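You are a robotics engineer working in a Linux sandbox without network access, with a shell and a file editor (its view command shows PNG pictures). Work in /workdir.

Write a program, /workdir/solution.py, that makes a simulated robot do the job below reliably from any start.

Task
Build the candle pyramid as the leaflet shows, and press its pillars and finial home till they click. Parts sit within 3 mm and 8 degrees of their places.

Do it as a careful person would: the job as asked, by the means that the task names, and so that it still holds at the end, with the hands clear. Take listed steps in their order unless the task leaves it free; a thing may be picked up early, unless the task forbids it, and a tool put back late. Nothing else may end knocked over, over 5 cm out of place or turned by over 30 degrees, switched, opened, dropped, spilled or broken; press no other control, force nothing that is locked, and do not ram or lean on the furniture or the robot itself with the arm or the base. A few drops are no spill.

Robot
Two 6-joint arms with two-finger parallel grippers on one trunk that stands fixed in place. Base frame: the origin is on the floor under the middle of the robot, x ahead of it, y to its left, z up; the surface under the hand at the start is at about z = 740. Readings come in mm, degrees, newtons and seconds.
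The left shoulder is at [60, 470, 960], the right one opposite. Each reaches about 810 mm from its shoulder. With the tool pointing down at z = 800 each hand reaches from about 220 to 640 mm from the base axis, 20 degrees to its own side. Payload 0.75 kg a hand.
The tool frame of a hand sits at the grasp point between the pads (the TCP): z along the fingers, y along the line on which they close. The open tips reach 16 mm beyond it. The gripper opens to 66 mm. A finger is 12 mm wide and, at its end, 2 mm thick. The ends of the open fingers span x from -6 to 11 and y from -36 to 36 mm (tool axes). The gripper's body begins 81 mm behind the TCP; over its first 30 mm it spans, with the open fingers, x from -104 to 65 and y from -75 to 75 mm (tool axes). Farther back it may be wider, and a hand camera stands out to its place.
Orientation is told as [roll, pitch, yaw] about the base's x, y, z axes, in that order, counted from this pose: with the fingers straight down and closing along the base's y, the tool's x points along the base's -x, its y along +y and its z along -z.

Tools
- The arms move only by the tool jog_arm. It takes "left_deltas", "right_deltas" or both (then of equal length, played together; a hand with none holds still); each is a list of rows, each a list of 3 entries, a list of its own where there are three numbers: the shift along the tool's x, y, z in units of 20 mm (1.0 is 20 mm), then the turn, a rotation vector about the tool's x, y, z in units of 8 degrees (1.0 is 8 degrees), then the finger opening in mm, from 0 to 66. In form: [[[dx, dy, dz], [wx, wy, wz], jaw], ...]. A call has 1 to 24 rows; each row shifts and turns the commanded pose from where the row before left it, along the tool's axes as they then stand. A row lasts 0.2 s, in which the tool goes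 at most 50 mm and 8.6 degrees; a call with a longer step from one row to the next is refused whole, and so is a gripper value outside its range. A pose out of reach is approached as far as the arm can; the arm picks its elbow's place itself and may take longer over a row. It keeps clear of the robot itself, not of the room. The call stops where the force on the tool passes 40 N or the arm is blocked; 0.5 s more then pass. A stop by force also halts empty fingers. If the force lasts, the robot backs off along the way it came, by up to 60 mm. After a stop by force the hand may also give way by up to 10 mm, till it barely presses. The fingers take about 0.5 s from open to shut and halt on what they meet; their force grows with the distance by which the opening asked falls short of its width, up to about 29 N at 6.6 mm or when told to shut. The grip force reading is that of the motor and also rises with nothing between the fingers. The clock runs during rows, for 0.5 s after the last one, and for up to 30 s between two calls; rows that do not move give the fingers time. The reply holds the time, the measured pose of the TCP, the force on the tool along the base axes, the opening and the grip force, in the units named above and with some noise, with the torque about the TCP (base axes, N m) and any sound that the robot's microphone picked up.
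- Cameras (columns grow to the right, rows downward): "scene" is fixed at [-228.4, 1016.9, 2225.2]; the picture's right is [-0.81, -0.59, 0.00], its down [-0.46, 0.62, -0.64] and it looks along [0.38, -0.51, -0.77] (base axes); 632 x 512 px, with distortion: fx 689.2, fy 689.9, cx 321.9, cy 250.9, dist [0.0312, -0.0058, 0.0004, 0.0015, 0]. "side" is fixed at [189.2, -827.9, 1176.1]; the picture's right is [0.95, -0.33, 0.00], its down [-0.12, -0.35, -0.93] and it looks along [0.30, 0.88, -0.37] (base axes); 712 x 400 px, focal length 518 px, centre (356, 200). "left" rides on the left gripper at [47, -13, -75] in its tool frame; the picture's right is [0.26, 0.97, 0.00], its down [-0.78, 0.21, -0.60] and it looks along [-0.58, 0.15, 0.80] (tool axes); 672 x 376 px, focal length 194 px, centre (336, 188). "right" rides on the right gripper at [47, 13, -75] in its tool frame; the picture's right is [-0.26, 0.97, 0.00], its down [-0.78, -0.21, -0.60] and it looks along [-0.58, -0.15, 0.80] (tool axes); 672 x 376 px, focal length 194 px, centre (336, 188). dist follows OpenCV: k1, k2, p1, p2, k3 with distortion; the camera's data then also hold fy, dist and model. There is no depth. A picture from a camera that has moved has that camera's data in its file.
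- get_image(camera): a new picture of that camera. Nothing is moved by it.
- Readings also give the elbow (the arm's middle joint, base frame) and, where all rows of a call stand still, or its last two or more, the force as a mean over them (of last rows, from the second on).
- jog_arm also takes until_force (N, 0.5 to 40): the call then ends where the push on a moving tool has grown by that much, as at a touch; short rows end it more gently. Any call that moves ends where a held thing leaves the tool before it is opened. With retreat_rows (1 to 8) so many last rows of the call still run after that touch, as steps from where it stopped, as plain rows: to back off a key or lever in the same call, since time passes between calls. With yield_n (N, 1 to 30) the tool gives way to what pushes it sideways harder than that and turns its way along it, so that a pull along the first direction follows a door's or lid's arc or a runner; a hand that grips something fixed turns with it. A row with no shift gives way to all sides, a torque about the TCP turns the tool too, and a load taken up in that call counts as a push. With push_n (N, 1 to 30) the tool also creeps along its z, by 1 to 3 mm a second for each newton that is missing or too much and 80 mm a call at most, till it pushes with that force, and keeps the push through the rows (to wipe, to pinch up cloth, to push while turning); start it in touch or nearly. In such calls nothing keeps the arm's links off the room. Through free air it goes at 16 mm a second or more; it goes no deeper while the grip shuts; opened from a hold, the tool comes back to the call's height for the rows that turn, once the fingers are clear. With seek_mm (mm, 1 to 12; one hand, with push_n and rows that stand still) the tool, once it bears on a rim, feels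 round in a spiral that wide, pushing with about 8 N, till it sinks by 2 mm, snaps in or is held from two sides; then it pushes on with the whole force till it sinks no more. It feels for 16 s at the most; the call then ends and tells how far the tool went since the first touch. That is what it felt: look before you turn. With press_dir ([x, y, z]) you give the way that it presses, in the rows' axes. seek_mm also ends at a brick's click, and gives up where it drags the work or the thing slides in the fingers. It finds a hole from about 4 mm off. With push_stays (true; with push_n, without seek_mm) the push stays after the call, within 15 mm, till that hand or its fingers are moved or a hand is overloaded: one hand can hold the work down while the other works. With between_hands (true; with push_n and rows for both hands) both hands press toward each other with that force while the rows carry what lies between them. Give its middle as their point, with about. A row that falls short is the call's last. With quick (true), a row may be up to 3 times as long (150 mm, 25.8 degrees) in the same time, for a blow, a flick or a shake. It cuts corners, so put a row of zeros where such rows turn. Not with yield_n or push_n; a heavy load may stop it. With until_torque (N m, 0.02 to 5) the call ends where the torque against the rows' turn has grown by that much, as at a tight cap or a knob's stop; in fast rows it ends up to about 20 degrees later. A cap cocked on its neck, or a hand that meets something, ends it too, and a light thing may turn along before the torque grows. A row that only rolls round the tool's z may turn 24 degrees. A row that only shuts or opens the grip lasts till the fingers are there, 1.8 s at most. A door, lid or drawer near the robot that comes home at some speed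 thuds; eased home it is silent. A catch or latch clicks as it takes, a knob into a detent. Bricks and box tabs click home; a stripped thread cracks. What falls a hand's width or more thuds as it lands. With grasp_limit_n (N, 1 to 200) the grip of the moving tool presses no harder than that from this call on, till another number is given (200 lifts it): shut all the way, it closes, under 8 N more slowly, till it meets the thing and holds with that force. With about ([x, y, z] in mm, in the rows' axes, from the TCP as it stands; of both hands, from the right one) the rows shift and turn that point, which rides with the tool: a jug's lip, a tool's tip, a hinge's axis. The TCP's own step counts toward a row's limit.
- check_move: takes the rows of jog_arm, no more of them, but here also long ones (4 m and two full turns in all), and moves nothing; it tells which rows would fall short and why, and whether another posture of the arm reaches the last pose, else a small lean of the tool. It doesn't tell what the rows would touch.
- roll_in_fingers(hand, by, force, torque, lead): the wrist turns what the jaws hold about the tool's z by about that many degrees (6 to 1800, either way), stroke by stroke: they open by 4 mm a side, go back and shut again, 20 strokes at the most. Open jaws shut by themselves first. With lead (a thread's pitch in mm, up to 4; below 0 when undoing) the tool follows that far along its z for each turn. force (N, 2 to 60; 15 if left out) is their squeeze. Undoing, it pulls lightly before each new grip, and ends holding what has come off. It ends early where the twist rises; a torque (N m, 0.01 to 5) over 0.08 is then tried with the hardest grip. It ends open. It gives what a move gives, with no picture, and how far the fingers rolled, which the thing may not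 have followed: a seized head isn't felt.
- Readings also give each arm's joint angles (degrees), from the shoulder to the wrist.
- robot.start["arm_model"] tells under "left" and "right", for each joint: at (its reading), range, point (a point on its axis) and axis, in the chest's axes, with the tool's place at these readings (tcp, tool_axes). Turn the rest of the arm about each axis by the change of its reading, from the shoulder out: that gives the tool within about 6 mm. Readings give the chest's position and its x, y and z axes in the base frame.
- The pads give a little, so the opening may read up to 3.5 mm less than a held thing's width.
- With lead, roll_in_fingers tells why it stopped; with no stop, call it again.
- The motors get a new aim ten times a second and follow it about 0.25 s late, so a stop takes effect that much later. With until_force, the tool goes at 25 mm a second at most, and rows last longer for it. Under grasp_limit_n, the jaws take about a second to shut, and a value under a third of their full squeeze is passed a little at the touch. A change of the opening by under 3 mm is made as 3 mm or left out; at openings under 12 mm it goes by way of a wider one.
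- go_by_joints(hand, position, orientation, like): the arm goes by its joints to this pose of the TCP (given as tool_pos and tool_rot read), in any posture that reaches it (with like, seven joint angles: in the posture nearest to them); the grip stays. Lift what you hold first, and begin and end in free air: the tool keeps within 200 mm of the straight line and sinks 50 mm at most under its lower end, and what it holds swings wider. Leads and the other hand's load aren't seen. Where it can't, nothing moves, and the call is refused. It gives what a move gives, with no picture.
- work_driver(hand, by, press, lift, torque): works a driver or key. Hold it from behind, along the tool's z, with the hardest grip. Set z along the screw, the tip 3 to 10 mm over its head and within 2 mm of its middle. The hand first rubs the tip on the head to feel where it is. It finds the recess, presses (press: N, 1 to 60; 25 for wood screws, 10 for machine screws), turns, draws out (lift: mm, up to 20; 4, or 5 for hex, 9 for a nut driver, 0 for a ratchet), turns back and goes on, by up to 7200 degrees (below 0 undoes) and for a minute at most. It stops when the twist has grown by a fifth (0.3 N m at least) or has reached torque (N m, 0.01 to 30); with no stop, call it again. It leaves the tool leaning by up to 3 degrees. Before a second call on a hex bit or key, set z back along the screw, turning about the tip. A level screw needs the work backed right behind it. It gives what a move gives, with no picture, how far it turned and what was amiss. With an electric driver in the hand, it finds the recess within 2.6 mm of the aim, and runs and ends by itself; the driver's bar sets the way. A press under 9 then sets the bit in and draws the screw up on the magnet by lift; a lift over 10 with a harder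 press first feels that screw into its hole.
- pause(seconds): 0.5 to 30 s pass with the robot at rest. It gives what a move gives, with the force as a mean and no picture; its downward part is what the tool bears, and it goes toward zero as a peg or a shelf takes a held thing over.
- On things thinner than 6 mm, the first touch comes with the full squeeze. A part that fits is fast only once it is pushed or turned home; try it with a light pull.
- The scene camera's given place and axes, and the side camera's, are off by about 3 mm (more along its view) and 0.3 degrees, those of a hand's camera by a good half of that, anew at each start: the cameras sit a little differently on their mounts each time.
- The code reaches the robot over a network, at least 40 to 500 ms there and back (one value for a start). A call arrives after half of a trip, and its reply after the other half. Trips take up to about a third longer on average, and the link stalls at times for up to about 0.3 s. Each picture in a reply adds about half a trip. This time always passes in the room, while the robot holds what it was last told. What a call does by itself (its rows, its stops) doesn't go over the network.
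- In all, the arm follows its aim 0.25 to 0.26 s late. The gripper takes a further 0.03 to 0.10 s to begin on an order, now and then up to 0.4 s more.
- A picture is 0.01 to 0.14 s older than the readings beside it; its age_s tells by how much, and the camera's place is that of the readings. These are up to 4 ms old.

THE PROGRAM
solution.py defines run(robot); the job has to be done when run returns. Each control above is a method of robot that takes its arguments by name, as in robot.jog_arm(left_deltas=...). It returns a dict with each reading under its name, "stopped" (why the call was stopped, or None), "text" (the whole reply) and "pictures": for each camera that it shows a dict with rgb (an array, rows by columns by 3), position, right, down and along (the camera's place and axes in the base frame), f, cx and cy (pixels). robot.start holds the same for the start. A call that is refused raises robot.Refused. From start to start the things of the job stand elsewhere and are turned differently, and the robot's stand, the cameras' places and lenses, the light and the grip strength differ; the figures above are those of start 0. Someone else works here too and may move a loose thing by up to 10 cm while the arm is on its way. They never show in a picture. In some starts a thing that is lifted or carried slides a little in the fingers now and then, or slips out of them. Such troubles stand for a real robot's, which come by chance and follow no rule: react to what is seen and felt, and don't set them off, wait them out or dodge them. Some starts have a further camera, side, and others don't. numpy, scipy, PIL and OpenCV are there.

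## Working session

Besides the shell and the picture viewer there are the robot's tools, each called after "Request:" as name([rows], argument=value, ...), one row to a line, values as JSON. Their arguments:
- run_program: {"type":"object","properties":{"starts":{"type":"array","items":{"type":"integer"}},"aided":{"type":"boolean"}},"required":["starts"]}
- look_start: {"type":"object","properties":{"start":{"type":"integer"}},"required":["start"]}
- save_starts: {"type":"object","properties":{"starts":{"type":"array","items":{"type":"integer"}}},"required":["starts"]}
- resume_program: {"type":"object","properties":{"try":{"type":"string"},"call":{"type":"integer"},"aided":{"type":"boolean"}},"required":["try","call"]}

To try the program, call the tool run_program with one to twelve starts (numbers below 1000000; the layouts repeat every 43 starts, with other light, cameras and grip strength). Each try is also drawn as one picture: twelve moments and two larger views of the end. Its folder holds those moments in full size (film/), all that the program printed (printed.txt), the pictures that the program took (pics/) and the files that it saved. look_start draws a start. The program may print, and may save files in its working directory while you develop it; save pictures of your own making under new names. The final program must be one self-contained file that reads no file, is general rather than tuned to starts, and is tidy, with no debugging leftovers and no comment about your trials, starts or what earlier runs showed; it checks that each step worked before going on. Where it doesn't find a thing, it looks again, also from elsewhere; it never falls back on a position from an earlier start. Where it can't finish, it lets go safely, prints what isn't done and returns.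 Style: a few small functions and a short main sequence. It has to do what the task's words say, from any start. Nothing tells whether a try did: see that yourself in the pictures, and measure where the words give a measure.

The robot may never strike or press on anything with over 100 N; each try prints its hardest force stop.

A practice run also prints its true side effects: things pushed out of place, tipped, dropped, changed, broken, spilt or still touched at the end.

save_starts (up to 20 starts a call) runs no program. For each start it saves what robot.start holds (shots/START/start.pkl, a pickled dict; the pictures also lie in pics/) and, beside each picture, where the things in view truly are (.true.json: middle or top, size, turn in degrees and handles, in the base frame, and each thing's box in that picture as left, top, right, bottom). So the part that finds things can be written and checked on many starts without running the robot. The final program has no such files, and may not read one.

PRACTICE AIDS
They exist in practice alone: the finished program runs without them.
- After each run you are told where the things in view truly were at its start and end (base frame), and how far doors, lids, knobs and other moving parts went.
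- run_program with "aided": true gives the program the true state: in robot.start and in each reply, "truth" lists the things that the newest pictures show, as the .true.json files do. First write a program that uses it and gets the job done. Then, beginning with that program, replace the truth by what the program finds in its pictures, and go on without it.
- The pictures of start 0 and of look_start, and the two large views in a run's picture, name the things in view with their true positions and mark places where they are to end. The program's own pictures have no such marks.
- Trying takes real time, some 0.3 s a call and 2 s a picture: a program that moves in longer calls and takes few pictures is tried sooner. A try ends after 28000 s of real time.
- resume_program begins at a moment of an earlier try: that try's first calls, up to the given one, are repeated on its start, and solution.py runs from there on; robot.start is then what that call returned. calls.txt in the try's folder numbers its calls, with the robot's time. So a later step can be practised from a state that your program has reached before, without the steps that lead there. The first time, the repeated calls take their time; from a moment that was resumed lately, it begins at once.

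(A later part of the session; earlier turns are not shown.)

```bash
cd /workdir; cat src/p9_skills.py
```

```text
# ---------------------------------------------------------------- picking and placing

IN_HAND = (0.8, 0.3, 0.8, 1.2, 2.5, 1.2)
SLIP = (4, 0.4, 6, 3, 12, 3)
PLAY = {"base": (1.2, 1.2, 0, 0, 0, 0.8), "turntable": (0.2, 0.2, 0.1, 0.5, 0.5, 7), "pillar": (0, 0, 0, 0.3, 0.3, 0),
        "yoke": (0.6, 0.6, 0.1, 0.3, 0.3, 0.3), "hub": (0.3, 0.3, 0.1, 1, 1, 7)}
EMPTY = 1.5
PECKS = [(0, 0), (0, 0), (1, 0), (-1, 0), (0, 1), (0, -1), (2, 0), (-2, 0)]
PRESS_FORCES = (8, 14, 20, 25, 30, 34)


def close_in(shop, plan, part):
    """Bring the open fingers round a part under the camera's eye."""
    arm, grip = plan.arm, plan.grip
    shop.travel(arm, exits(part.T @ grip.T)[0], grip.opening)
    for distance in (16, 0):
        view = shop.look(arm)
        log("  near", part.kind, view.scores.get(part), step_between(arm.tool.T, part.T @ grip.T))  #dev
        if distance and shop.turn_round(view, part):
            raise Trouble("it lies the other way round")
        if not shop.track(view, part):
            raise Trouble("it isn't where it was", part)
        arm.grip = grip
        arm.slide(part.T @ grip.T @ shift(0, 0, -distance))
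    for allowed in (1.6, 2.2):
        if np.linalg.norm(apply(inverse(arm.tool.T), (part.T @ grip.T)[:3, 3]) * (0.8, 1.2, 0.7)) > allowed:
            arm.slide(part.T @ grip.T)
    log("  close", step_between(np.eye(4), inverse(arm.tool.T) @ part.T @ grip.T))  #dev


def back_off(arm):
    """Open the fingers and draw them back."""
    arm.set_opening(arm.grip.opening)
    arm.held = arm.grip = None
    arm.slide(exits(arm.tool.T)[0])


def pick(shop, plan, part):
    """Grip a part and lift it."""
    arm, grip, stand, rest = plan.arm, plan.grip, part.parent, part.local
    close_in(shop, plan, part)
    arm.set_opening(0)
    log("  width", arm.width, arm.grip.width)  #dev
    if arm.width < EMPTY or abs(arm.width + 1 - grip.width) > 3.5 * grip.play:
        raise Trouble("the grip missed")
    start, pads = arm.tool.T, arm.tool.T @ grip.pads
    aside = (inverse(pads) @ part.T @ grip.T @ grip.pads)[1, 3]
    lift = max(LIFT, ENTRY[part.kind] + 10) if shop.one("base") in part.lineage()[1:] else LIFT
    T = shift(*-aside * pads[:3, 1]) @ part.T @ grip.T @ inverse(grip.held)
    shop.settle(part, arm.tool, T, np.multiply(IN_HAND, grip.play), pads)
    arm.held, part.seat = part, None
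    arm.slide(shift(0, 0, lift) @ start, 90, free=False)
    view = watch(shop, arm)
    if stand and not shop.track(view, stand) and pooled(view.scores, shop.family(stand))[1] < 0.12:
        arm.slide(start, 40, free=False)
        shop.settle(part, stand, stand.T @ rest, np.multiply(NUDGE, 0.3))
        arm.held = None
        raise Trouble("its stand came along", part)


def give_up_hold(arm, reason):
    """Stop the step; the held part has to be laid down and gripped anew."""
    arm.grip = arm.grip.but(rough=True)
    raise Trouble(reason)


def watch(shop, arm, target=None):
    """Look at the held part and at what it is going onto; follow it if it has slid in the fingers."""
    part, pads = arm.held, arm.tool.T @ arm.grip.pads
    shop.belief.loosen(part, np.multiply(IN_HAND, 0.2), pads)
    before = part.local  #dev
    view = shop.look(arm)
    if arm.width < EMPTY:
        raise Trouble("it slipped out of the fingers")
    if not shop.confirm(view, part, SLIP, pads) and not find_in_hand(shop, view) and target:
        give_up_hold(arm, "it has shifted in the fingers")
    if target and target.kind == "hub" and view.scores.get(target, (0,))[0] < 2 * SEEN:
        give_up_hold(arm, "it hides the hub")
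    log("  held", view.scores.get(part), step_between(before @ shift(*part.shape.middle), part.local @ shift(*part.shape.middle)), arm.width, view.scores.get(target))  #dev
    if target and not shop.track(view, target):
        raise Trouble(f"the {target.kind} isn't where it was", target)
    return view


def find_in_hand(shop, view):
    """Find a held part again that has slid or swung far in the fingers."""
    arm, part = view.arm, view.arm.held
    pads = arm.tool.T @ arm.grip.pads
    swings = [turn("y", angle) for angle in (0, 20, -20, 45, -45)] + [turn("x", angle) for angle in (20, -20)]
    for drop, swing in itertools.product((0, 8, 16), swings):
        T = shift(0, 0, -drop) @ pads @ swing @ inverse(pads) @ part.T
        if shop.try_moved(view, part, inverse(part.T) @ T, SLIP, pads):
            return True
    return False


def carry(shop, arm, places, target):
    """Bring the held part over the place that suits the hold best; returns its index and the part's turn there."""
    part = arm.held
    height = ENTRY[part.kind] + HOVER if target else LIFT
    visits = Visits(arm, arm.grip.but(T=inverse(part.local)), part, equal_poses(part, places), height)
    end = visits.best(shop.obstacles(part))[1]
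    if end is None:
        return None
    k = min(range(len(places)), key=lambda k: np.linalg.norm(places[k][:3, 3] - end[:3, 3]))
    log("  carry", k, arm.joints_for(end @ inverse(part.local)).round())  #dev
    shop.travel(arm, end @ shift(0, 0, height) @ inverse(part.local))
    watch(shop, arm, target)
    return k, inverse(places[k]) @ end


def thread(shop, arm, target, place, mouth, last):
    """Get the held part into the mouth of a hole that lies this high over its place, in light pecks.

    A peck goes down in stages, each with the lag that shows a block. Through the last mouth it goes to the bottom.
    """
    part, felt = arm.held, 0.0
    stages = [(4, 2.6), (8.5, 3.5)] if mouth > 12 else [(4, 2.6)]
    stages += [(mouth + 2.5, 8 if part.kind in PRESS_GRIPS else 6)] * last

    def move(aim, speed=80, free=False):
        """Move the part's foot to this offset from the mouth; returns by how much it misses that."""
        goal = shift(*aim) @ place() @ shift(0, 0, mouth)
        arm.slide(goal @ inverse(part.local), speed, free)
        log("  at", aim, step_between(goal, part.T), arm.force)  #dev
        return part.T[:3, 3] - goal[:3, 3]
    for ahead, across in PECKS:
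        sight = unit((part.T[:3, 3] - arm.camera.T[:3, 3]) * [1, 1, 0])
        aim = (ahead - 0.5 * felt) * sight + across * np.cross(UP, sight) + felt * UP
        for tries, height in enumerate((7, 3.5, 3, 2.6, 2.6, 2.6)):
            miss = move(aim + UP * height, free=height + mouth > ENTRY[part.kind])
            if tries < 2:
                watch(shop, arm, target)
                miss = (part.T - place() @ shift(0, 0, mouth))[:3, 3] - aim
            if tries and np.linalg.norm(miss[:2]) < 0.45 + 0.1 * tries:
                break
        if all(move(aim - UP * depth, 40)[2] < lag for depth, lag in stages):
            return
        felt = float(np.clip((part.T - place())[2, 3] - mouth - 0.3, 0, 3.5))
        log("  BLOCKED", part.kind, (ahead, across), round((part.T - place())[2, 3] - mouth, 1))  #dev
        unsettle(shop)
    give_up_hold(arm, "it doesn't go in")


def let_go(shop, arm):
    """Leave the held part where it is taken to be; returns whether it is then seen there."""
    part, arm.held = arm.held, None
    back_off(arm)
    view = shop.look(arm)
    seen = shop.track(view, part)
    log("  left", view.scores.get(part), seen)  #dev
    return seen


def unsettle(shop):
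    """Allow for the pyramid having been moved a little by a touch."""
    for body in shop.family(shop.one("base")):
        shop.belief.loosen(body, PLAY.get(body.kind, np.zeros(6)))


def holder(shop, part):
    return next((arm for arm in shop.arms if arm.held is part), None)


def set_down(shop, part, places):
    """Take a part to one of some places on the table."""
    if not holder(shop, part):
        plan = plan_transfer(shop.arms, part, places, shop.obstacles(part))
        if not plan.arm:
            raise Trouble("no grip would do")
        pick(shop, plan, part)
    arm = holder(shop, part)
    chosen = carry(shop, arm, places, None)
    if not chosen:
        raise Trouble("there is no place to put it down")
    place = places[chosen[0]] @ chosen[1]
    arm.slide(shift(0, 0, 6) @ place @ inverse(part.local), 80)
    arm.slide(shift(0, 0, -3) @ place @ inverse(part.local), 40, free=False)
    if part.kind in SUPPORTS:
        shop.settle(part, None, laid_flat(part.T), np.multiply(FLAT, 0.3))
    else:
        shop.settle(part, None, part.T, (1, 1, 1, 3, 3, 3), shift(*part.middle))
    if not let_go(shop, arm):
        raise Trouble("it didn't stay where it was put", part)


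def resting_places(shop, part):
    """Poses in which a part could be put down, well clear of the other things."""
    xy = np.mgrid[300:620:20, -480:481:20].reshape(2, -1).T
    others = np.vstack([apply(body.T, body.shape.skin(8)[0]) for body in shop.bodies if body is not part])
    room = cKDTree(others[others[:, 2] > BOARD_Z + 1, :2]).query(xy)[0] - part.shape.radius
    ways = 0.9 * part.shape.radius * (np.array(list(np.ndindex(3, 3))) - 1)
    floors = [floor_heights(shop.bodies, xy + way) for way in ways]
    room[(np.ptp(floors, axis=0) > 0) | (floors[4] > BOARD_Z) | ~shop.on_table(xy, part.shape.radius + 15)] = -1
    worth = np.minimum(room, 50) + np.minimum(np.linalg.norm(xy - shop.one("base").T[:2, 3], axis=1), 260) / 3
    worth -= np.linalg.norm(xy - part.middle[:2], axis=1) / 15 + np.abs(xy[:, 0] - 420) / 10
    places = []
    for _ in range(3):
        k = np.where(room > 4, worth, -np.inf).argmax()
        places += [shift(*xy[k], floors[4][k]) @ T for T in resting_poses(part.kind, 45) if room[k] > 4]
        room[np.linalg.norm(xy - xy[k], axis=1) < 90] = -1
    return [T for T in places if (T[2, 2] < 0.99 or part.kind in ("turntable", "hub", "yoke"))
            and (T[2, 1] < 0 or part.kind != "vane")]


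def plan_aside(shop, part, places, *more):
    """The best plan for laying a part in one of some places, by any grip, if these further things stood in the way."""
    obstacles = Obstacles([body for body in shop.bodies if body is not part] + list(more))
    return plan_transfer(shop.arms, part, places, obstacles, GRIPS[part.kind] + ROUGH_GRIPS.get(part.kind, []))


def lay_handier(shop, part, seats):
    """Lay a part down so that it can better be taken to a seat; returns whether there was such a way."""
    obstacles, places = shop.obstacles(*shop.all(part.kind)), resting_places(shop, part)
    costs = np.array([plan_transfer(shop.arms, Body(part.kind, T), seats, obstacles).cost for T in places])
    handy = [T for T, cost in zip(places, costs) if cost < min(costs.min() + 1.5, AWKWARD)]
    for options in (handy, places) if handy else ():
        plan = plan_aside(shop, part, options)
        log("  handier", len(options), "of", len(places), costs.min().round(1), round(plan.cost, 2), plan.arm and plan.grip.width)  #dev
        if plan.cost < (AWKWARD + 2 if options is handy else np.inf):
            pick(shop, plan, part)
            set_down(shop, part, options)
            return True
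    return False


def hemmed_in(shop, part):
    """Whether a loose part can be taken now, but hardly once the pyramid stands beside it."""
    base = shop.one("base")
    if part.parent or np.linalg.norm(part.middle - base.middle) > 240:
        return False
    places = resting_places(shop, part)
    now, later = (plan_aside(shop, part, places, *more).cost for more in ([], [Body("pyramid", base.T)]))
    return later > max(now + 2, AWKWARD)


def lay_aside(shop, part):
    """Lay a part somewhere that is well clear of the other things."""
    places = resting_places(shop, part)
    if not holder(shop, part):
        pick(shop, plan_aside(shop, part, places), part)
    set_down(shop, part, places)


# ---------------------------------------------------------------- the pyramid

AWKWARD, TRIES = 7.0, 8
SEAT = 15.8
YOKE_TOP = TABLE_Z + SEAT + 124
SEATS = {
    "turntable": ("base", [shift(0, 0, SEAT)]),
    "fir": ("turntable", [shift(0, 0, PLATE) @ FIGURE_SOCKETS[0]]),
    "toadstool": ("turntable", [shift(0, 0, PLATE) @ FIGURE_SOCKETS[1]]),
    "snowman": ("turntable", [shift(0, 0, PLATE) @ FIGURE_SOCKETS[2]]),
    "candle": ("base", [shift(*at, SEAT) for at in CUPS]),
    "pillar": ("base", [shift(*at, SEAT) for at in PILLAR_SOCKETS]),
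    "yoke": ("base", [shift(0, 0, SEAT + 114)]),
    "spindle": ("turntable", [shift(0, 0, PLATE)]),
    "hub": ("spindle", [shift(0, 0, 121.7)]),
    "vane": ("hub", [shift(0, 0, 19) @ slot for slot in SLOTS]),
    "finial": ("hub", [shift(0, 0, 19)]),
}


def seat_pose(shop, kind, k):
    """Where a part of this kind belongs, as the things that hold it now stand."""
    parent, seats = SEATS[kind]
    T = shop.one(parent).T @ seats[k]
    if kind == "yoke":
        a, b = (apply(pillar.T, UP * 114) for pillar in sorted(shop.all("pillar"), key=lambda pillar: pillar.seat))
        return shift(*(a + b) / 2) @ turn("z", bearing(a - b))
    if kind == "spindle":
        axis = apply(shop.one("yoke").T, UP * 5) - T[:3, 3]
        return pose(T[:3, 3], Rotation.align_vectors([axis], [T[:3, 2]])[0].as_matrix() @ T[:3, :3])
    return T


def free_seats(shop, kind):
    return [k for k in range(len(SEATS[kind][1])) if all(part.seat != k for part in shop.all(kind))]


def sits(shop, part, k):
    """Whether a part is where it belongs."""
    x, y, z = apply(inverse(seat_pose(shop, part.kind, k)), part.T[:3, 3])
    tilt = angle_between(seat_pose(shop, part.kind, k)[:3, 2], part.T[:3, 2])
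    log("SITS", part.kind, np.array([x, y, z, tilt]))  #dev
    return math.hypot(x, y) < 2.5 and z < (5 if part.kind in PRESS_GRIPS else 2.5) and tilt < 6.5


def best_plan(shop, parts):
    """The part that is best taken to a free seat next, and the plan for it."""
    seats = [seat_pose(shop, parts[0].kind, k) for k in free_seats(shop, parts[0].kind)]
    plans = [(part, plan_transfer(shop.arms, part, seats, shop.obstacles(part))) for part in parts]
    return min(plans, key=lambda option: option[1].cost)


def turn_rotor(shop, parts):
    """Turn the rotor so that one of these vanes can be put in; returns whether there was such a way."""
    hub = shop.one("hub")
    vanes = [vane for vane in shop.all("vane") if vane.seat is not None]
    for angle in (30, -30, 60, -60, 90, -90, 120, -120) if vanes else ():
        with turned_by(hub, angle):
            if best_plan(shop, parts)[1].cost > AWKWARD:
                continue
        step = float(np.clip(angle, -60, 60))
        spin = hub.T @ turn("z", step) @ inverse(hub.T)
        plans = [(vane, plan_transfer(shop.arms, vane, [spin @ vane.T], shop.obstacles(*vanes), ROOT_GRIPS))
                 for vane in vanes]
        vane, plan = min(plans, key=lambda option: option[1].cost)
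        log("  rotor", angle, plan.cost)  #dev
        if plan.arm:
            close_in(shop, plan, vane)
            arm = plan.arm
            arm.set_opening(plan.grip.width + 4)
            arc = [hub.T @ turn("z", share * step) @ vane.local @ plan.grip.T for share in np.linspace(0, 1, 9)[1:]]
            arm.follow([arm.joints_for(T) for T in arc], 40, free=False)
            hub.local = hub.local @ turn("z", step)
            unsettle(shop)
            back_off(arm)
            shop.track(shop.look(arm), hub)
            return True
    return False


def take_next(shop, parts):
    """Pick up one of these like parts, or else make one handier to take; returns whether there was a way."""
    kind = parts[0].kind
    part, plan = best_plan(shop, parts)
    log("PLAN", kind, plan.arm and plan.arm.side, round(plan.cost, 2), *([(plan.grip.T @ plan.grip.pads)[:3, 3], plan.grip.T[:3, 2], plan.arm.joints_for(part.T @ plan.grip.T).round()] if plan.arm else []))  #dev
    if plan.cost > AWKWARD:
        seats = [seat_pose(shop, kind, k) for k in (range(6) if kind == "vane" else free_seats(shop, kind))]
        if (kind == "vane" and turn_rotor(shop, parts)) or any(lay_handier(shop, other, seats) for other in parts):
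            return True
    if plan.arm:
        pick(shop, plan, part)
    return plan.arm is not None


def put_in(shop, arm):
    """Put the held part into a free seat, or else lay it down."""
    part, entry = arm.held, ENTRY[arm.held.kind]
    target, free = shop.one(SEATS[part.kind][0]), free_seats(shop, part.kind)
    chosen = not arm.grip.rough and carry(shop, arm, [seat_pose(shop, part.kind, k) for k in free], target)
    if not chosen:
        return lay_aside(shop, part)
    k, spin, clicks = free[chosen[0]], chosen[1], arm.clicks

    def place():
        return seat_pose(shop, part.kind, k) @ spin
    if part.kind == "spindle":
        thread(shop, arm, shop.one("yoke"), place, entry, last=False)
    thread(shop, arm, target, place, 19.5 if part.kind == "spindle" else entry, last=True)
    part.clicked = arm.clicks > clicks
    proud = 1.5 * (part.kind in PRESS_GRIPS and not part.clicked)
    lean = 0.4 if part.kind in ("spindle", "yoke") else 1.5
    shop.settle(part, shop.one("yoke") if part.kind == "spindle" else target, place() @ shift(0, 0, proud),
                (0.4, 0.4, 1 + proud / 2, lean, lean, lean), place() @ shift(0, 0, entry))
    unsettle(shop)
    if not let_go(shop, arm):
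        raise Trouble("it didn't stay in its place", part)
    if not sits(shop, part, k):
        raise Trouble("it doesn't sit right")
    part.seat = k


def fit_part(shop, parts):
    """Put one of these like parts into its place, unless it is there already."""
    if not any(arm.held for arm in shop.arms):
        for part, k in itertools.product(parts, free_seats(shop, parts[0].kind)):
            if shop.one("base") in part.lineage() and sits(shop, part, k):
                part.seat = k
                return
        lying = [part for part in parts if part.T[2, 2] < 0.9]
        if not any(take_next(shop, some) for some in (lying, [part for part in parts if part not in lying]) if some):
            raise Trouble("no grip would do", parts[0])
    for arm in shop.arms:
        if arm.held:
            put_in(shop, arm)


def press_home(shop, part):
    """Press a pillar or the finial down till it clicks."""
    plan = plan_transfer(shop.arms, part, [part.T], shop.obstacles(part), PRESS_GRIPS[part.kind])
    log("PRESS", part.kind, plan.arm and plan.arm.side, round(plan.cost, 2), *([plan.grip.T[:3, 2], plan.arm.joints_for(part.T @ plan.grip.T).round()] if plan.arm else []))  #dev
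    if not plan.arm:
        raise Trouble("no grip would do")
    arm, clicks = plan.arm, plan.arm.clicks
    close_in(shop, plan, part)
    arm.set_opening(0 if part.kind == "pillar" else 5)
    log("  width", arm.width)  #dev
    if arm.width < EMPTY:
        raise Trouble("the grip missed")
    try:
        arm.push_down(PRESS_FORCES, 9)
    finally:
        part.clicked = arm.clicks > clicks
        shop.belief.loosen(part, (0.4, 0.4, 2, 1, 1, 0))
        unsettle(shop)
    back_off(arm)
    shop.track(shop.look(arm), part)
    sits(shop, part, part.seat)  #dev
    if not part.clicked:
        raise Trouble("it didn't click")


def base_spot(shop):
    """A place for the base that both arms reach well, and that is clear of the other things."""
    xy = np.mgrid[330:600:6, -120:140:6].reshape(2, -1).T
    xy = xy[shop.on_table(xy, 102)]
    cost = sum((np.maximum(np.linalg.norm(xy - SHOULDERS[side][:2], axis=1) - easy, 0) / 50) ** 2
               for side, easy in (("left", 520), ("right", 560)))
    for body in shop.bodies:
        if body.kind != "base":
            gap = cKDTree(apply(body.T, body.shape.skin(8)[0])[:, :2]).query(xy)[0] - 98
            cost += np.where(gap < 8, 100, 0 if body.kind in SUPPORTS else np.maximum(60 - gap, 0) / 20)
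    return xy[cost.argmin()]


def place_base(shop, base):
    """Stand the base where both arms can build on it."""
    spot = base_spot(shop)
    if holder(shop, base) or np.linalg.norm(base.T[:2, 3] - spot) > 15 or abs(bearing(base.T[:3, 0]) % 180 - 135) > 25:
        set_down(shop, base, [shift(*spot, TABLE_Z) @ turn("z", yaw) for yaw in (-45, -33, -57)])
    base.seat = 0


def next_step(shop):
    """The first step of the leaflet that isn't done: its name, a function and what that works on."""
    base = shop.one("base")
    if len(shop.family(base)) == 1:
        if base.seat is None:
            return "the base", place_base, base
        for part in shop.all("vane") + shop.all("finial") if not holder(shop, shop.one("turntable")) else ():
            if holder(shop, part) or hemmed_in(shop, part):
                return "making room for the pyramid", lay_aside, part
    for kind in SEATS:
        if kind in DEV.get("skip", ()):  #dev
            continue  #dev
        loose = [part for part in shop.all(kind) if part.seat is None]
        for part in shop.all(kind):
            if kind in PRESS_GRIPS and part.seat is not None and not part.clicked:
                return f"the click of {kind} {len(shop.all(kind)) - len(loose)}", press_home, part
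        if loose:
            return f"{kind} {len(shop.all(kind)) - len(loose) + 1}", fit_part, loose
    return None


def recover(shop, suspect):
    """Get the hands clear after some trouble, and look for what may have got lost."""
    suspects = [suspect] if suspect else []
    for arm in shop.arms:
        with contextlib.suppress(Trouble):
            if arm.held and arm.width < EMPTY:
                suspects.append(arm.held)
                shop.lose(arm.held)
                arm.held = None
            if arm.held:
                threaded = arm.held.kind == "spindle" and np.linalg.norm((arm.held.T - shop.one("base").T)[:2, 3]) < 20
                arm.slide(shift(0, 0, max(25, threaded * (YOKE_TOP + 12 - arm.held.T[2, 3]))) @ arm.tool.T, 80, free=False)
            elif arm.grip:
                back_off(arm)
    for body in suspects:
        shop.look_again(body)


def build(shop):
    """Work through the leaflet; returns the name of the step that couldn't be done, if any."""
    tries = collections.Counter()
    while step := next_step(shop):
        name, action, subject = step
        tries[name] += 1
        dev_step(shop, name)  #dev
        if tries[name] > TRIES or not shop.find_missing():
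            return name
        try:
            action(shop, subject)
        except Trouble as trouble:
            log("TROUBLE", name, trouble)  #dev
            recover(shop, trouble.suspect)
    return None


def inspect(shop):
    """Look at the pyramid from all round; returns the parts that aren't seen in their places."""
    parts = [body for body in shop.things if body.kind in SEATS and body.seat is not None]
    shares = collections.defaultdict(list)
    for view in shop.look_at(shop.one("base").T[:3, 3] + UP * 110, 210, shop.arms):
        for kind in ("turntable", "hub"):
            shop.track(view, shop.one(kind))
        for part, (count, share) in matches(view, shop.bodies + view.arm.fingers, parts).items():
            shares[part] += [share] if count >= SEEN else []
    log("INSPECT", [(part.kind, np.round(shares[part], 2)) for part in parts])  #dev
    return [part for part in parts if max(shares[part], default=1) < BORNE_OUT or not sits(shop, part, part.seat)]


def mend(shop):
    """Put back small parts that have come out of place; returns what is still amiss, if anything."""
    amiss = inspect(shop)
    if amiss and all(part.kind in ("fir", "toadstool", "snowman", "candle", "vane") for part in amiss):
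        for part in amiss:
            part.seat = None
            shop.look_again(part)
        if undone := build(shop):
            return undone
        amiss = inspect(shop)
    return ", ".join(f"the seat of a {part.kind}" for part in amiss)


def clear_hands(shop):
    """Lay down what is still held, and take the hands away."""
    for arm in shop.arms:
        with contextlib.suppress(Trouble):
            if arm.held:
                lay_aside(shop, arm.held)
        with contextlib.suppress(Trouble):
            if arm.grip:
                back_off(arm)
        with contextlib.suppress(Trouble):
            shop.go(arm, own_side(arm, *PARKED))


def find_things(shop):
    """Survey the table, if need be again from elsewhere; returns whether that worked."""
    for offset in ((0, 0, 0, 0, 0), (-20, 30, 30, 10, 5)):
        with contextlib.suppress(Trouble):
            shop.survey(offset)
            return shop.find_missing()
    return False


def run(robot):
    shop = Workshop(robot)
    undone = build(shop) or mend(shop) if find_things(shop) else "finding all the parts"
    clear_hands(shop)
    print(f"Not done: {undone}, and what comes after." if undone else "The pyramid is built.")
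```

```bash
cd /workdir; cat src/p7_plan.py
```

```text
# ---------------------------------------------------------------- planning grasps and paths

PLATFORM_EDGE, PLATFORM_TOP = 180.0, 840.0
FULL_TURN = range(0, 360, 15)
CLEAR_ENOUGH, BRUSH = 12.0, 1.5


@functools.cache
def hand_shape(opening):
    return Shape(SOLIDS["palm"] + copies(SOLIDS["finger"], [shift(0, opening / 2)])
                 + copies(SOLIDS["other finger"], [shift(0, -opening / 2)]))


def coarse_skin(shape):
    return shape.skin(2.5 + 2.5 * (shape.radius // 100))[0]


class Obstacles:
    """The table, the robot's platform and the surfaces of some bodies. What things lie on may be brushed."""

    def __init__(self, bodies):
        skins = [apply(body.T, coarse_skin(body.shape)) - UP * BRUSH * (body.kind in SUPPORTS) for body in bodies]
        self.points = np.vstack([np.zeros((0, 3)), *skins]).T.astype(np.float32, order="C")
        self.supports = [Body(body.kind, body.T) for body in bodies if body.kind in SUPPORTS]

    def distance(self, shape, T):
        """How far a shape at this pose is from the bodies, up to a limit."""
        local = (T[:3, :3].T.astype(np.float32) @ self.points).T - (T[:3, 3] @ T[:3, :3]).astype(np.float32)
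        return shape.gaps(local, 22).min(initial=22)

    def clearance(self, shape, T):
        """How far a shape at this pose is from everything, up to a limit."""
        corners = apply(T, shape.vertices)
        floor = (corners[:, 2] - floor_heights(self.supports, corners[:, :2])).min() + BRUSH
        platform = np.maximum(corners[:, 0] - PLATFORM_EDGE, corners[:, 2] - PLATFORM_TOP).min()
        return min(self.distance(shape, T), floor, platform - 10)


def strain(q):
    """The cost of postures: it grows toward the ends of the joints' ranges and is infinite beyond them."""
    room = np.minimum(q - JOINT_LOW, JOINT_HIGH - q)
    upper, fore = np.radians(q[..., 1]), np.radians(q[..., 1] + q[..., 2])
    reach = UPPER_ARM[0] * np.cos(upper) + UPPER_ARM[2] * np.sin(upper) + FOREARM * np.sin(fore)
    cost = (np.maximum(1 - room / [10, 13, 30, 40, 22, 40], 0) ** 2).sum(-1) * 2 + np.maximum(220 - reach, 0) / 20
    cost += (q[..., 3] / 150) ** 2 + (q[..., 5] / 200) ** 2
    return np.where((room > 0).all(-1) & (reach > 150), cost, np.inf)


def tightness(clearance):
    """The cost of passing things this closely."""
    return np.inf if clearance < 0.8 else 6 / clearance - 0.5 if clearance < CLEAR_ENOUGH else 0.0


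def cheapest(costs, extra, tries):
    """A low cost and its index. The slow extra cost is worked out for the likeliest options only."""
    best = (np.inf, None)
    for tried, k in enumerate(np.argsort(costs)):
        if not costs[k] < best[0] - 0.2 or (tried >= tries and best[1] is not None):
            break
        best = min(best, (costs[k] + extra(k), k), key=lambda option: option[0])
    return best


class Grip:
    """A way to take a part, with the tool's pose in the part's frame as it closes in (T) and once it holds.

    The two differ where the fingers come in rolled against a flat part and turn it as they shut.
    A rough grip is only good for laying a part elsewhere.
    """

    def __init__(self, place, lean, width, cost=0.0, depth=7.0, roll=0, rough=False, spare=14):
        self.pads = shift(3.5, 0, depth)
        self.T, self.held = (place @ turn("x", angle) @ turn("y", 180 - lean) @ inverse(self.pads) for angle in (roll, 0))
        self.width, self.cost, self.rough = width, cost, rough
        self.play, self.square = 3 if rough else 1 + abs(roll) / 14, not roll
        self.opening = min(round(width + spare), 66)

    def but(self, **changes):
        grip = copy.copy(self)
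        vars(grip).update(changes)
        return grip


def round_grips(*holds):
    """Grips from all leans at (height, width, cost) on a round part; the camera should see its foot."""
    return [Grip(shift(0, 0, z), lean, width, cost + abs(lean - 28) / 40, depth)
            for z, width, cost in holds for depth in (7, 12) for lean in range(-64, 69, 4)]


def side_grips(*holds):
    """Rough grips at (height, width) on a round part that lies on its side."""
    return [Grip(shift(0, 0, z), sign * lean, width, abs(lean - 90) / 40, 13, rough=True)
            for z, width in holds for sign in (1, -1) for lean in range(42, 139, 12)]


ROOT_GRIPS = [Grip(shift(x, 0, 11) @ turn("z", flip), lean, 5, cost + abs(lean - 26) / 25 + x / 20, 8, spare=10)
              for x in (7, 11) for flip, cost, leans in ((180, 0, range(14, 39, 4)), (0, 1.5, range(-6, 43, 6))) for lean in leans]
ROLLED_GRIPS = [Grip(shift(x, 0, 12) @ turn("z", flip), lean, 5, abs(lean - 24) / 40 + 0.5 + abs(roll) / 30, 10, roll,
                     rough=flip == 0 or lean < 12)
                for x in (8, 13) for flip in (0, 180) for lean in range(-36, 37, 12) for roll in (-26, -18, -9, 9, 18, 26)]
EDGE_GRIPS = [Grip(shift(x, y, z) @ turn("x", roll + side) @ turn("z", flip), lean, width,
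                   abs(lean) / 60 + abs(roll) / 20 + abs(y) / 2 + width / 40, 14, rough=True)
              for x, z, width in ((16, 9.2, 18.3), (0, 2.3, 32)) for side, sign in ((90, -1), (-90, 1)) for y in (0, 1.5 * sign)
              for flip in (0, 180) for lean in range(-54, 55, 9) for roll in (-26, -13, 0, 13, 26)]
TAB_GRIPS = [Grip(shift(0.9, y * side, -8.5) @ turn("x", -90 * side) @ turn("z", flip), lean, 9.6, 1 + abs(lean) / 60 + y / 2, 14,
                  rough=True, spare=10)
             for side in (1, -1) for y in (0, 1.5) for flip in (90, -90) for lean in range(-81, 82, 9)]
END_GRIPS = [Grip(shift(10.6, 0.8, 12.9) @ turn("z", 90 * sign), sign * lean, 28.8, 2 + abs(lean - 39) / 20, 15.6, rough=True, spare=10)
             for sign in (1, -1) for lean in range(27, 52, 6)]
GRIPS = {
    "base": [Grip(shift(0, 0, 26) @ turn("z", yaw), lean, 21.4, abs(lean - 20) / 40, 11)
             for yaw in range(0, 180, 12) for lean in range(10, 46, 5)],
    "turntable": round_grips((35, 15.2, 0)),
    "fir": round_grips((34, 18.2, 0), (21, 22, 0.5)),
    "toadstool": round_grips((34, 24, 0.3), (22, 16, 0)),
    "snowman": round_grips((20, 22, 0.2), (36, 16.5, 0.2)),
    "candle": round_grips((52, 13.8, 0), (40, 13.8, 0.3)),
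    "pillar": round_grips((103, 15.2, 0)),
    "spindle": round_grips((130, 7.4, 0.3), (114, 14.4, 0)),
    "yoke": [Grip(shift(x, 0, 5.5), lean, 16, abs(lean - 20) / 40, 10) for x in (-22, 22) for lean in range(-44, 45, 4)],
    "hub": round_grips((11, 54.2, 0)),
    "vane": ROOT_GRIPS + [grip for grip in ROLLED_GRIPS if not grip.rough],
    "finial": round_grips((32.5, 14.8, 0), (19, 10.2, 0.3)),
}
ROUGH_GRIPS = {
    "fir": side_grips((14, 11), (34, 18.2)), "toadstool": side_grips((18, 16), (34, 24)),
    "snowman": side_grips((20, 22), (36, 16.5)), "candle": side_grips((20, 13.8), (45, 13.8)),
    "pillar": side_grips((45, 15), (75, 12)), "spindle": side_grips((80, 5.2), (114, 14.4)),
    "vane": EDGE_GRIPS + TAB_GRIPS + END_GRIPS + [grip for grip in ROLLED_GRIPS if grip.rough],
    "finial": side_grips((5, 14.6), (19, 10.2), (32.5, 14.8)),
}
PRESS_GRIPS = {
    "pillar": [Grip(shift(0, 0, 117.5 + abs(lean) / 12), lean, 7.8, abs(lean - 15) / 20, 15.5) for lean in range(-40, 41, 5)],
    "finial": [Grip(shift(0, 0, 41), lean, 7, abs(lean - 10) / 20, 15.5) for lean in range(-25, 26, 5)],
}
TURNS = {"vane": [0], "yoke": [0, 180], "base": [0, 180]}
SYMMETRY = {kind: np.array([turn("z", yaw) for yaw in TURNS.get(kind, FULL_TURN)]) for kind in GRIPS}
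ENTRY = {"base": 0, "turntable": 13, "fir": 9, "toadstool": 9, "snowman": 9, "candle": 14, "pillar": 13, "yoke": 11.5,
         "spindle": 102, "hub": 16, "vane": 14, "finial": 9}
BACK_OFF, LIFT, HOVER = 35.0, 34.0, 20.0


def exits(T, lift=LIFT):
    """Where the tool stands before it closes in on a pose, and after it has lifted a part from there."""
    return T @ shift(0, 0, -BACK_OFF), shift(0, 0, lift) @ T


class Visits:
    """The cost for an arm of holding a part by a grip, for several poses of the part."""

    def __init__(self, arm, grip, part, poses, lift):
        self.grip, self.part, self.poses = grip, part, poses
        tools = poses @ grip.T
        self.strains = strain(arm.joints_for(np.array([tools, *exits(tools, lift)]))).max(0)

    def tightness(self, k, obstacles):
        """The cost of reaching the part in between other things, and of lifting it out."""
        T = self.poses[k] @ self.grip.T
        before, above = exits(T)
        opened, shut = hand_shape(self.grip.opening), hand_shape(round(self.grip.width))
        least = opened.gaps(apply(inverse(self.grip.T), coarse_skin(self.part.shape))).min() + 4
        for shape, stop in ((opened, T), (opened, T @ shift(0, 0, -BACK_OFF / 2)), (opened, before), (shut, above)):
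            if least > 0.8:
                least = min(least, obstacles.clearance(shape, stop))
        return tightness(least)

    def best(self, obstacles):
        """The lowest cost, and the part's pose for it."""
        cost, k = cheapest(self.strains, lambda k: self.tightness(k, obstacles), 6)
        return cost, None if k is None else self.poses[k]


def equal_poses(part, poses):
    """All poses in which a part would look the same as in these."""
    if part.kind not in TURNS:
        poses = [T @ turn("z", bearing(T[2])) for T in poses]
    return np.concatenate([T @ SYMMETRY[part.kind] for T in poses])


Plan = collections.namedtuple("Plan", "cost arm grip", defaults=(np.inf, None, None))


def plan_transfer(arms, part, seats, obstacles, grips=None):
    """The best arm and grip for taking a part to one of some seats. A part in a stand must be gripped squarely."""
    starts, ends, lift = equal_poses(part, [part.T]), equal_poses(part, seats), ENTRY[part.kind] + HOVER
    options = [(arm, grip, Visits(arm, grip, part, starts, LIFT), Visits(arm, grip.but(T=grip.held), part, ends, lift))
               for arm, grip in itertools.product(arms, grips or GRIPS[part.kind]) if grip.square or not part.parent]
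    least = [grip.cost + picks.strains.min() + places.strains.min() for _, grip, picks, places in options]
    taken = {}

    def extra(k):
        _, grip, picks, places = options[k]
        cost, taken[k] = picks.best(obstacles)
        return grip.cost + cost + places.best(obstacles)[0] - least[k] if np.isfinite(cost) else cost
    cost, k = cheapest(least, extra, 24)
    if k is None:
        return Plan()
    arm, grip = options[k][:2]
    spin = inverse(part.T) @ taken[k]
    return Plan(cost, arm, grip.but(T=spin @ grip.T, held=spin @ grip.held))


def raised(arm, q, height):
    """Joints for the tool's pose at q raised by this much, drawn toward the shoulder where it has to be."""
    T = shift(0, 0, height) @ arm.pose_at(q)
    inward = unit((arm.stand.T[:3, 3] - T[:3, 3]) * [1, 1, 0])
    options = [arm.joints_for(shift(*inward * way) @ T) for way in (0, 20, 40, 70, 100, -30)]
    return next((joints for joints in options if np.isfinite(strain(joints))), None)


def hand_clearance(arm, T, obstacles):
    """How far a hand and its load would be from things, with the tool at this pose."""
    gap = obstacles.clearance(hand_shape(round(arm.width if arm.held else arm.opening)), T)
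    return min(gap, obstacles.clearance(arm.held.shape, T @ arm.held.local)) if arm.held else gap


class Way:
    """The way of a hand and its load to a goal. It should keep 20 mm clear of things, less near its ends."""

    def __init__(self, arm, goal, obstacles):
        self.arm, self.goal, self.obstacles = arm, goal, obstacles
        self.ends = [(T[:3, 3], hand_clearance(arm, T, obstacles) - 2) for T in map(arm.pose_at, (arm.q, goal))]

    def slack(self, points):
        """By how much a joint path is clearer of things than it should be."""
        poses, slack = [self.arm.pose_at(q) for q in paced(points, 70, 4)], np.inf
        for k in sorted(range(len(poses)), key=lambda k: k % 4):
            needed = min(20, *(gap + 0.2 * np.linalg.norm(poses[k][:3, 3] - end) for end, gap in self.ends))
            slack = min(slack, hand_clearance(self.arm, poses[k], self.obstacles) - needed)
            if slack < -6:
                break
        return slack

    def over_the_top(self):
        """Paths that rise, cross and come down again, the lowest first."""
        heights = (0, 30, 70, 120, 180, 250)
        starts, goals = ([raised(self.arm, q, height) if height else q for height in heights] for q in (self.arm.q, self.goal))
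        for i, j in sorted(itertools.product(range(len(heights)), repeat=2), key=sum):
            if starts[i] is not None and goals[j] is not None:
                yield [starts[i]][:i] + [goals[j]][:j] + [self.goal]

    def detour(self, slack):
        """A path that is found by branching out at random from both ends, or None."""
        random, trees = np.random.default_rng(0), ([[self.arm.q]], [[self.goal]])
        for k in range(500):
            branch = trees[k % 2][random.integers(len(trees[k % 2]))]
            q = branch[-1] + random.normal(0, (10, 10, 14, 8, 12, 10)) * random.uniform(0.2, 1.2)
            near = min(np.linalg.norm(self.arm.pose_at(q)[:3, 3] - end) for end, _ in self.ends) < 200
            if near and np.isfinite(strain(q)) and self.slack([branch[-1], q]) >= slack:
                trees[k % 2].append(branch + [q])
                for other in sorted(trees[1 - k % 2], key=lambda other: np.linalg.norm(other[-1] - q) + 30 * len(other))[:2]:
                    if self.slack([q, other[-1]]) >= slack:
                        return self.shortened(other + [q] + branch[::-1] if k % 2 else branch + [q] + other[::-1], slack)
        return None

    def shortened(self, points, slack):
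        """The waypoints after the first that can't be left out."""
        k = next((k for k in range(len(points) - 1, 1, -1) if self.slack([points[0], points[k]]) >= slack), 1)
        return [points[k]] + (self.shortened(points[k:], slack) if k < len(points) - 1 else [])

    def path(self):
        """Joint waypoints to the goal, or None."""
        best = (-5.0, None)
        for path in self.over_the_top():
            best = max(best, (self.slack([self.arm.q, *path]), path), key=lambda option: option[0])
            if best[0] >= 0:
                return path
        return self.detour(0) or best[1] or self.detour(-5)
```

```bash
cd /workdir; cat src/p8_shop.py
```

```text
# ---------------------------------------------------------------- the workshop

LOOSE_KINDS = ["base", "turntable", "hub"] + ["vane"] * 6 + ["fir", "toadstool", "snowman", "finial"]
ON_STANDS = {
    "right board": [("candle", shift(*at)) for at in CANDLE_STANDS] + [("pillar", shift(*at)) for at in PILLAR_STANDS]
    + [("spindle", shift(*SPINDLE_STAND))],
    "left board": [("yoke", shift(0, 0, 8))],
}
SURVEY = [(370, 155, 945, -15, -10), (330, 165, 945, -30, 0), (500, 240, 945, -100, -35),
          (550, 430, 950, -105, -20), (385, 570, 945, -90, 25), (315, 550, 945, -65, 50)]
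PARKED = (300, 500, 990, -20, 10)
LEAFLET_FOOT = 5.0
FLAT = (10, 10, 0.05, 0.02, 0.02, 3)
ROUGHLY = (2.5, 2.5, 1, 3, 3, 3)
NUDGE = (5, 5, 2, 8, 8, 8)
SEEN, BORNE_OUT, WELL_BORNE_OUT = 18, 0.27, 0.42


def own_side(arm, x, y, z, heading, tilt):
    """The tool pose that is given for the left arm, mirrored for the right one."""
    sign = 1 if arm.side == "left" else -1
    return tool_pose(x, sign * y, z, sign * heading, tilt)


def laid_flat(T):
    return shift(*T[:2, 3], TABLE_Z) @ turn("z", bearing(T[:3, 0]))


def pooled(scores, bodies):
    """How many edge points of these bodies a view should show, and the share that it bears out."""
    counts, shares = np.array([scores.get(body, (0, 0.0)) for body in bodies]).T
    return counts.sum(), counts @ shares / max(counts.sum(), 1)


@contextlib.contextmanager
def turned_by(body, angle):
    before = body.local
    body.local = before @ turn("z", angle)
    try:
        yield
    finally:
        body.local = before


class Workshop:
    """The two arms, and what is known of the things on the table."""

    def __init__(self, robot):
        self.belief = Belief()
        self.arms = [Arm(robot, side, self.belief) for side in ("right", "left")]
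        self.things, self.missing, self.outline = [], [], None

    @property
    def bodies(self):
        """The things whose places are known."""
        return [body for body in self.things if not any(link in self.missing for link in body.lineage())]

    def all(self, kind):
        return [body for body in self.things if body.kind == kind]

    def one(self, kind):
        return self.all(kind)[0]

    def obstacles(self, *without):
        """All known things but these, and what sits on them."""
        return Obstacles([body for body in self.bodies if not any(link in without for link in body.lineage())])

    def settle(self, body, parent, T, sigma, frame=None):
        """Take a thing to be at this pose, on this parent."""
        self.belief.attach(body, parent, T, sigma, frame)
        if body in self.missing:
            self.missing.remove(body)
        if body not in self.things:
            self.things.append(body)
        return body

    def lose(self, body):
        body.local, body.parent, body.seat, body.clicked = body.T, None, None, False
        if body not in self.missing:
            self.missing.append(body)

    def travel(self, arm, T, opening=None):
        """Move a hand to a pose round the known things, after the other one has got out of the way."""
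        for other in self.arms:
            if other is not arm and abs(other.tool.T[1, 3]) < 420:
                self.go(other, own_side(other, *PARKED))
        if opening is not None:
            arm.opening = opening
        self.go(arm, T)

    def go(self, arm, T):
        goal = arm.joints_for(T)
        path = Way(arm, goal, self.obstacles(arm.held)).path()
        if path is None:
            raise Trouble("no free way")
        arm.follow(path)

    def fit(self, view, wanted):
        """Correct the belief by a view of these bodies; returns how well it shows each of them."""
        arm, bodies = view.arm, self.bodies + view.arm.fingers
        refine(self.belief, view, arm.camera, bodies, wanted)
        return matches(view, bodies, wanted)

    def look(self, arm):
        """Take a picture and correct the belief by the things that are where they were thought to be."""
        view = arm.view(arm.picture(), arm.q)
        wanted = [body for body in self.bodies if body.kind != "leaflet"
                  and np.linalg.norm(body.middle - view.T[:3, 3]) < 300 + body.shape.radius] + arm.fingers
        saved = self.belief.save()
        view.scores = self.fit(view, wanted)
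        doubted = [body for body, (count, share) in view.scores.items() if count >= SEEN and share < BORNE_OUT]
        if doubted:
            self.belief.restore(saved)
            self.fit(view, [body for body in wanted if body not in doubted])
            view.scores = matches(view, self.bodies + arm.fingers, wanted)
        dev_look(self, arm, view, doubted)  #dev
        return view

    def family(self, body):
        """A body and all that it carries."""
        return [other for other in self.bodies if body in other.lineage()] or [body]

    def confirm(self, view, body, sigma, frame=None):
        """Whether a view doesn't speak against a body, if need be after letting it have moved within these spreads."""
        count, share = pooled(view.scores, self.family(body))
        if count < SEEN or share > WELL_BORNE_OUT:
            return True
        return self.try_moved(view, body, np.eye(4), sigma, frame) or share > BORNE_OUT

    def try_moved(self, view, body, change, sigma, frame=None):
        """Take a body to have moved by about this change, if the view then fits clearly better."""
        family = self.family(body)
        saved, before = self.belief.save(), pooled(view.scores, family)[1]
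        body.local = body.local @ change
        self.belief.loosen(body, sigma, frame)
        scores = self.fit(view, family)
        count, share = pooled(scores, family)
        log("moved?", body.kind, count, round(before, 2), "->", round(share, 2), "YES" * int(share > max(before + 0.04, 0.31) + 4 / (count + 1)), step_between(saved[1][self.belief.nodes.index(body)]["local"], body.local))  #dev
        if share > max(before + 0.04, 0.31) + 4 / (count + 1):
            view.scores.update(scores)
            return True
        self.belief.restore(saved)
        view.T = view.arm.camera.T
        return False

    def follow_spin(self, view, body):
        """Find out whether the turntable or the hub has spun."""
        family, bodies = self.family(body), self.bodies + view.arm.fingers

        def shown(yaw):
            with turned_by(body, yaw):
                return pooled(matches(view, bodies, family, 2.0), family)[1]
        count, share = pooled(view.scores, family)
        if count >= SEEN and share < 0.55:
            most = PERIODS[body.kind] // 2 if len(family) == 1 else 180 if share < BORNE_OUT else 60
            yaw = max(range(-most, most + 1, 5), key=shown)
            if yaw:
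                self.try_moved(view, body, turn("z", yaw), (0.3, 0.3, 0.1, 0.5, 0.5, 3))

    def track(self, view, body):
        """Whether a view bears out a body, after allowing for it and what carries it to have shifted or turned."""
        root = body.lineage()[-1]
        steady = root.kind not in SUPPORTS or self.confirm(view, root, np.multiply(FLAT, 0.7))
        for link in body.lineage():
            if link.kind in ("turntable", "hub"):
                self.follow_spin(view, link)
        if body.kind in SUPPORTS or pooled(view.scores, self.family(body))[0] < SEEN:
            return steady
        return self.confirm(view, body, np.multiply(NUDGE, 0.5 if body.parent else 1), shift(*body.middle))

    def turn_round(self, view, body):
        """Whether a view shows a loose thing to lie the other way round; if so, it is taken to lie that way."""
        if body.parent or body.kind not in TWINS:
            return False
        others, views = [other for other in self.bodies if other is not body], self.placed([view])
        same, score = best_fit(body.kind, [body.T], views, others)
        found, score = better_twin(same, score, views, others, 0.25)
        if found is same or score < GOOD_FIT:
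            return False
        self.settle(body, None, found.T, ROUGHLY, shift(*found.middle))
        return True

    def look_at(self, point, distance, arms=None):
        """Views of a point from several sides, each as soon as it is taken."""
        for arm in arms or [min(self.arms, key=lambda arm: np.linalg.norm(arm.stand.T[:3, 3] - point))]:
            for swing, tilt in ((-45, 5), (0, -15), (45, 5)):
                T = tool_pose(0, 0, 0, bearing(point - arm.stand.T[:3, 3]) + swing, tilt)
                stops = [shift(*point - T[:3, :3] @ [-0.7 * way, 0, 0.7 * way] + UP * rise) @ T
                         for way, rise in ((distance, 0), (distance, 50), (1.5 * distance, 0), (distance, 110))]
                obstacles = self.obstacles(arm.held)
                stop = next((T for T in stops if strain(arm.joints_for(T)) < 3 and hand_clearance(arm, T, obstacles) > 20), None)
                if stop is not None:
                    with contextlib.suppress(Trouble):
                        self.travel(arm, stop, None if arm.held else 66)
                        yield self.look(arm)

    def look_again(self, body):
        """Look from several sides where a thing last was; if it is gone, search the table round there."""
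        x, y = np.clip(body.middle[:2], (280, -520), (620, 520))
        root, views = body.lineage()[-1], []
        for view in self.look_at(np.array([x, y, TABLE_Z if body in self.missing else body.middle[2]]), 200):
            views.append(view)
            if view.scores.get(body, (0,))[0] >= SEEN and self.track(view, body):
                return
        if views:
            self.lose(body if any(pooled(view.scores, self.family(root))[1] > 0.2 for view in views) else root)
            self.search(views, (x - 200, x + 200, y - 200, y + 200))

    def find_missing(self):
        """Search all over the table for the missing things; returns whether none is left missing."""
        for distance in (200, 140):
            if self.missing:
                spots = [(x, y, TABLE_Z) for y in (-400, -150, 150, 400) for x in (350, 560)]
                self.search([view for spot in spots for view in self.look_at(np.array(spot), distance)])
        return not self.missing

    def survey(self, offset):
        """Look over the table with both hands, calibrate the arms and find the things."""
        self.things = [Body(kind, np.eye(4)) for kind in LOOSE_KINDS]
        self.missing = list(self.things)
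        right, left = self.arms
        left.follow([left.joints_for(own_side(left, 330, 260, 1000, -30, 0))])
        views = []
        for arm in self.arms:
            shots = []
            for stop in SURVEY:
                arm.follow([arm.joints_for(own_side(arm, *np.add(stop, offset)))])
                shots.append((arm.picture(), arm.q))
            arm.gain = table_gain([picture for picture, _ in shots])
            views += [arm.view(*shot) for shot in shots]
        for arm in self.arms:
            self.find_board(arm, [view for view in views if view.arm is arm])
        self.outline = Sweep(self.placed(views), self.bodies, (100, 900, -900, 900), 1).table_outline()
        self.search([view for view in views if view.arm is left], (200, 800, -300, 340), ["base"])
        for view in views[::-1]:
            own = self.one(view.arm.side + " board")
            self.refit(view, [body for body in self.bodies if own not in body.lineage()])
        self.find_leaflet(self.placed(views))
        self.find_standing_vanes(views)
        self.search(views)

    def refit(self, view, wanted):
        """Correct the belief by an earlier view."""
        now = view.arm.q
        view.arm.assume(view.q)
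        scores = self.fit(view, wanted)
        view.arm.assume(now)
        return scores

    @staticmethod
    def placed(views):
        return [view.arm.place(view) for view in views]

    def find_board(self, arm, views):
        """Find the board on an arm's side, and calibrate the arm on it."""
        kind = arm.side + " board"
        area = (200, 780, 0, 640) if arm.side == "left" else (200, 780, -660, 0)
        board = Body(kind, np.eye(4))
        for body in [board] + [Body(part, at, board) for part, at in ON_STANDS[kind]]:
            self.settle(body, body.parent, body.T, (0.4, 0.4, 0.1, 0.7, 0.7, 0.5))
        saved = self.belief.save()
        for T in Sweep(views, [], area, 3).guesses(kind, 4):
            self.belief.restore(saved)
            self.settle(board, None, T, np.multiply(FLAT, (2, 2, 1, 1, 1, 1.7)))
            scores = [pooled(self.refit(view, self.family(board) + arm.fingers), self.family(board)) for view in views]
            log(kind, [round(share, 2) for _, share in scores])  #dev
            if np.median([share for _, share in scores]) > 0.33:
                return
        self.belief.restore(saved)
        raise Trouble(f"the {kind} isn't in sight")

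    def find_leaflet(self, views):
        guess = Sweep(views, self.bodies, (520, 920, -350, 400)).guesses("leaflet", 1)[0]
        guesses = [shift(x, 0, LEAFLET_FOOT) @ laid_flat(guess) @ turn("z", share * bearing(guess[:3, 0]))
                   for x in (0, -15, -30) for share in (0, -1)]
        self.things.append(best_fit("leaflet", guesses, views, self.bodies)[0])

    def find_standing_vanes(self, views):
        board = self.one("left board")
        for vane, stand in zip(self.all("vane"), VANE_STANDS):
            found, score = best_fit("vane", [board.T @ stand], views, self.bodies)
            log("stand", round(score, 2), step_between(np.eye(4), inverse(board.T @ stand) @ found.T))  #dev
            if score > GOOD_FIT and np.abs(step_between(board.T @ stand, found.T)).max() < 8:
                self.settle(vane, board, board.T @ stand, (1, 0.5, 1.2, 2, 2, 2))

    def on_table(self, xy, margin):
        """Whether places lie on the table, in front of the leaflet."""
        free = depth_inside(self.outline, xy) > margin
        for leaflet in self.all("leaflet"):
            x, y = np.moveaxis((xy - leaflet.T[:2, 3]) @ leaflet.T[:2, :2], -1, 0)
            free &= (x < -margin) | (np.abs(y) > 215 + margin)
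        return free

    def search(self, views, area=SEARCH_AREA, kinds=None):
        """Look for the missing things in these views."""
        sweep = Sweep(self.placed(views), self.bodies, area)
        for body in [body for body in self.missing if kinds is None or body.kind in kinds]:
            sweep.allowed = self.on_table(sweep.xy, 80 if body.kind == "base" else 0)
            found = sweep.locate(body.kind, views, self.bodies)
            log("found", body.kind, found and found.middle.round(), found and found.T[2, :3].round(2))  #dev
            if found and body.kind in SUPPORTS:
                flipped = found.T[:3, 0] @ body.T[:3, 0] < 0
                self.settle(body, None, laid_flat(found.T) @ turn("z", 180 * flipped), FLAT)
            elif found:
                self.settle(body, None, found.T, ROUGHLY, shift(*found.middle))
```

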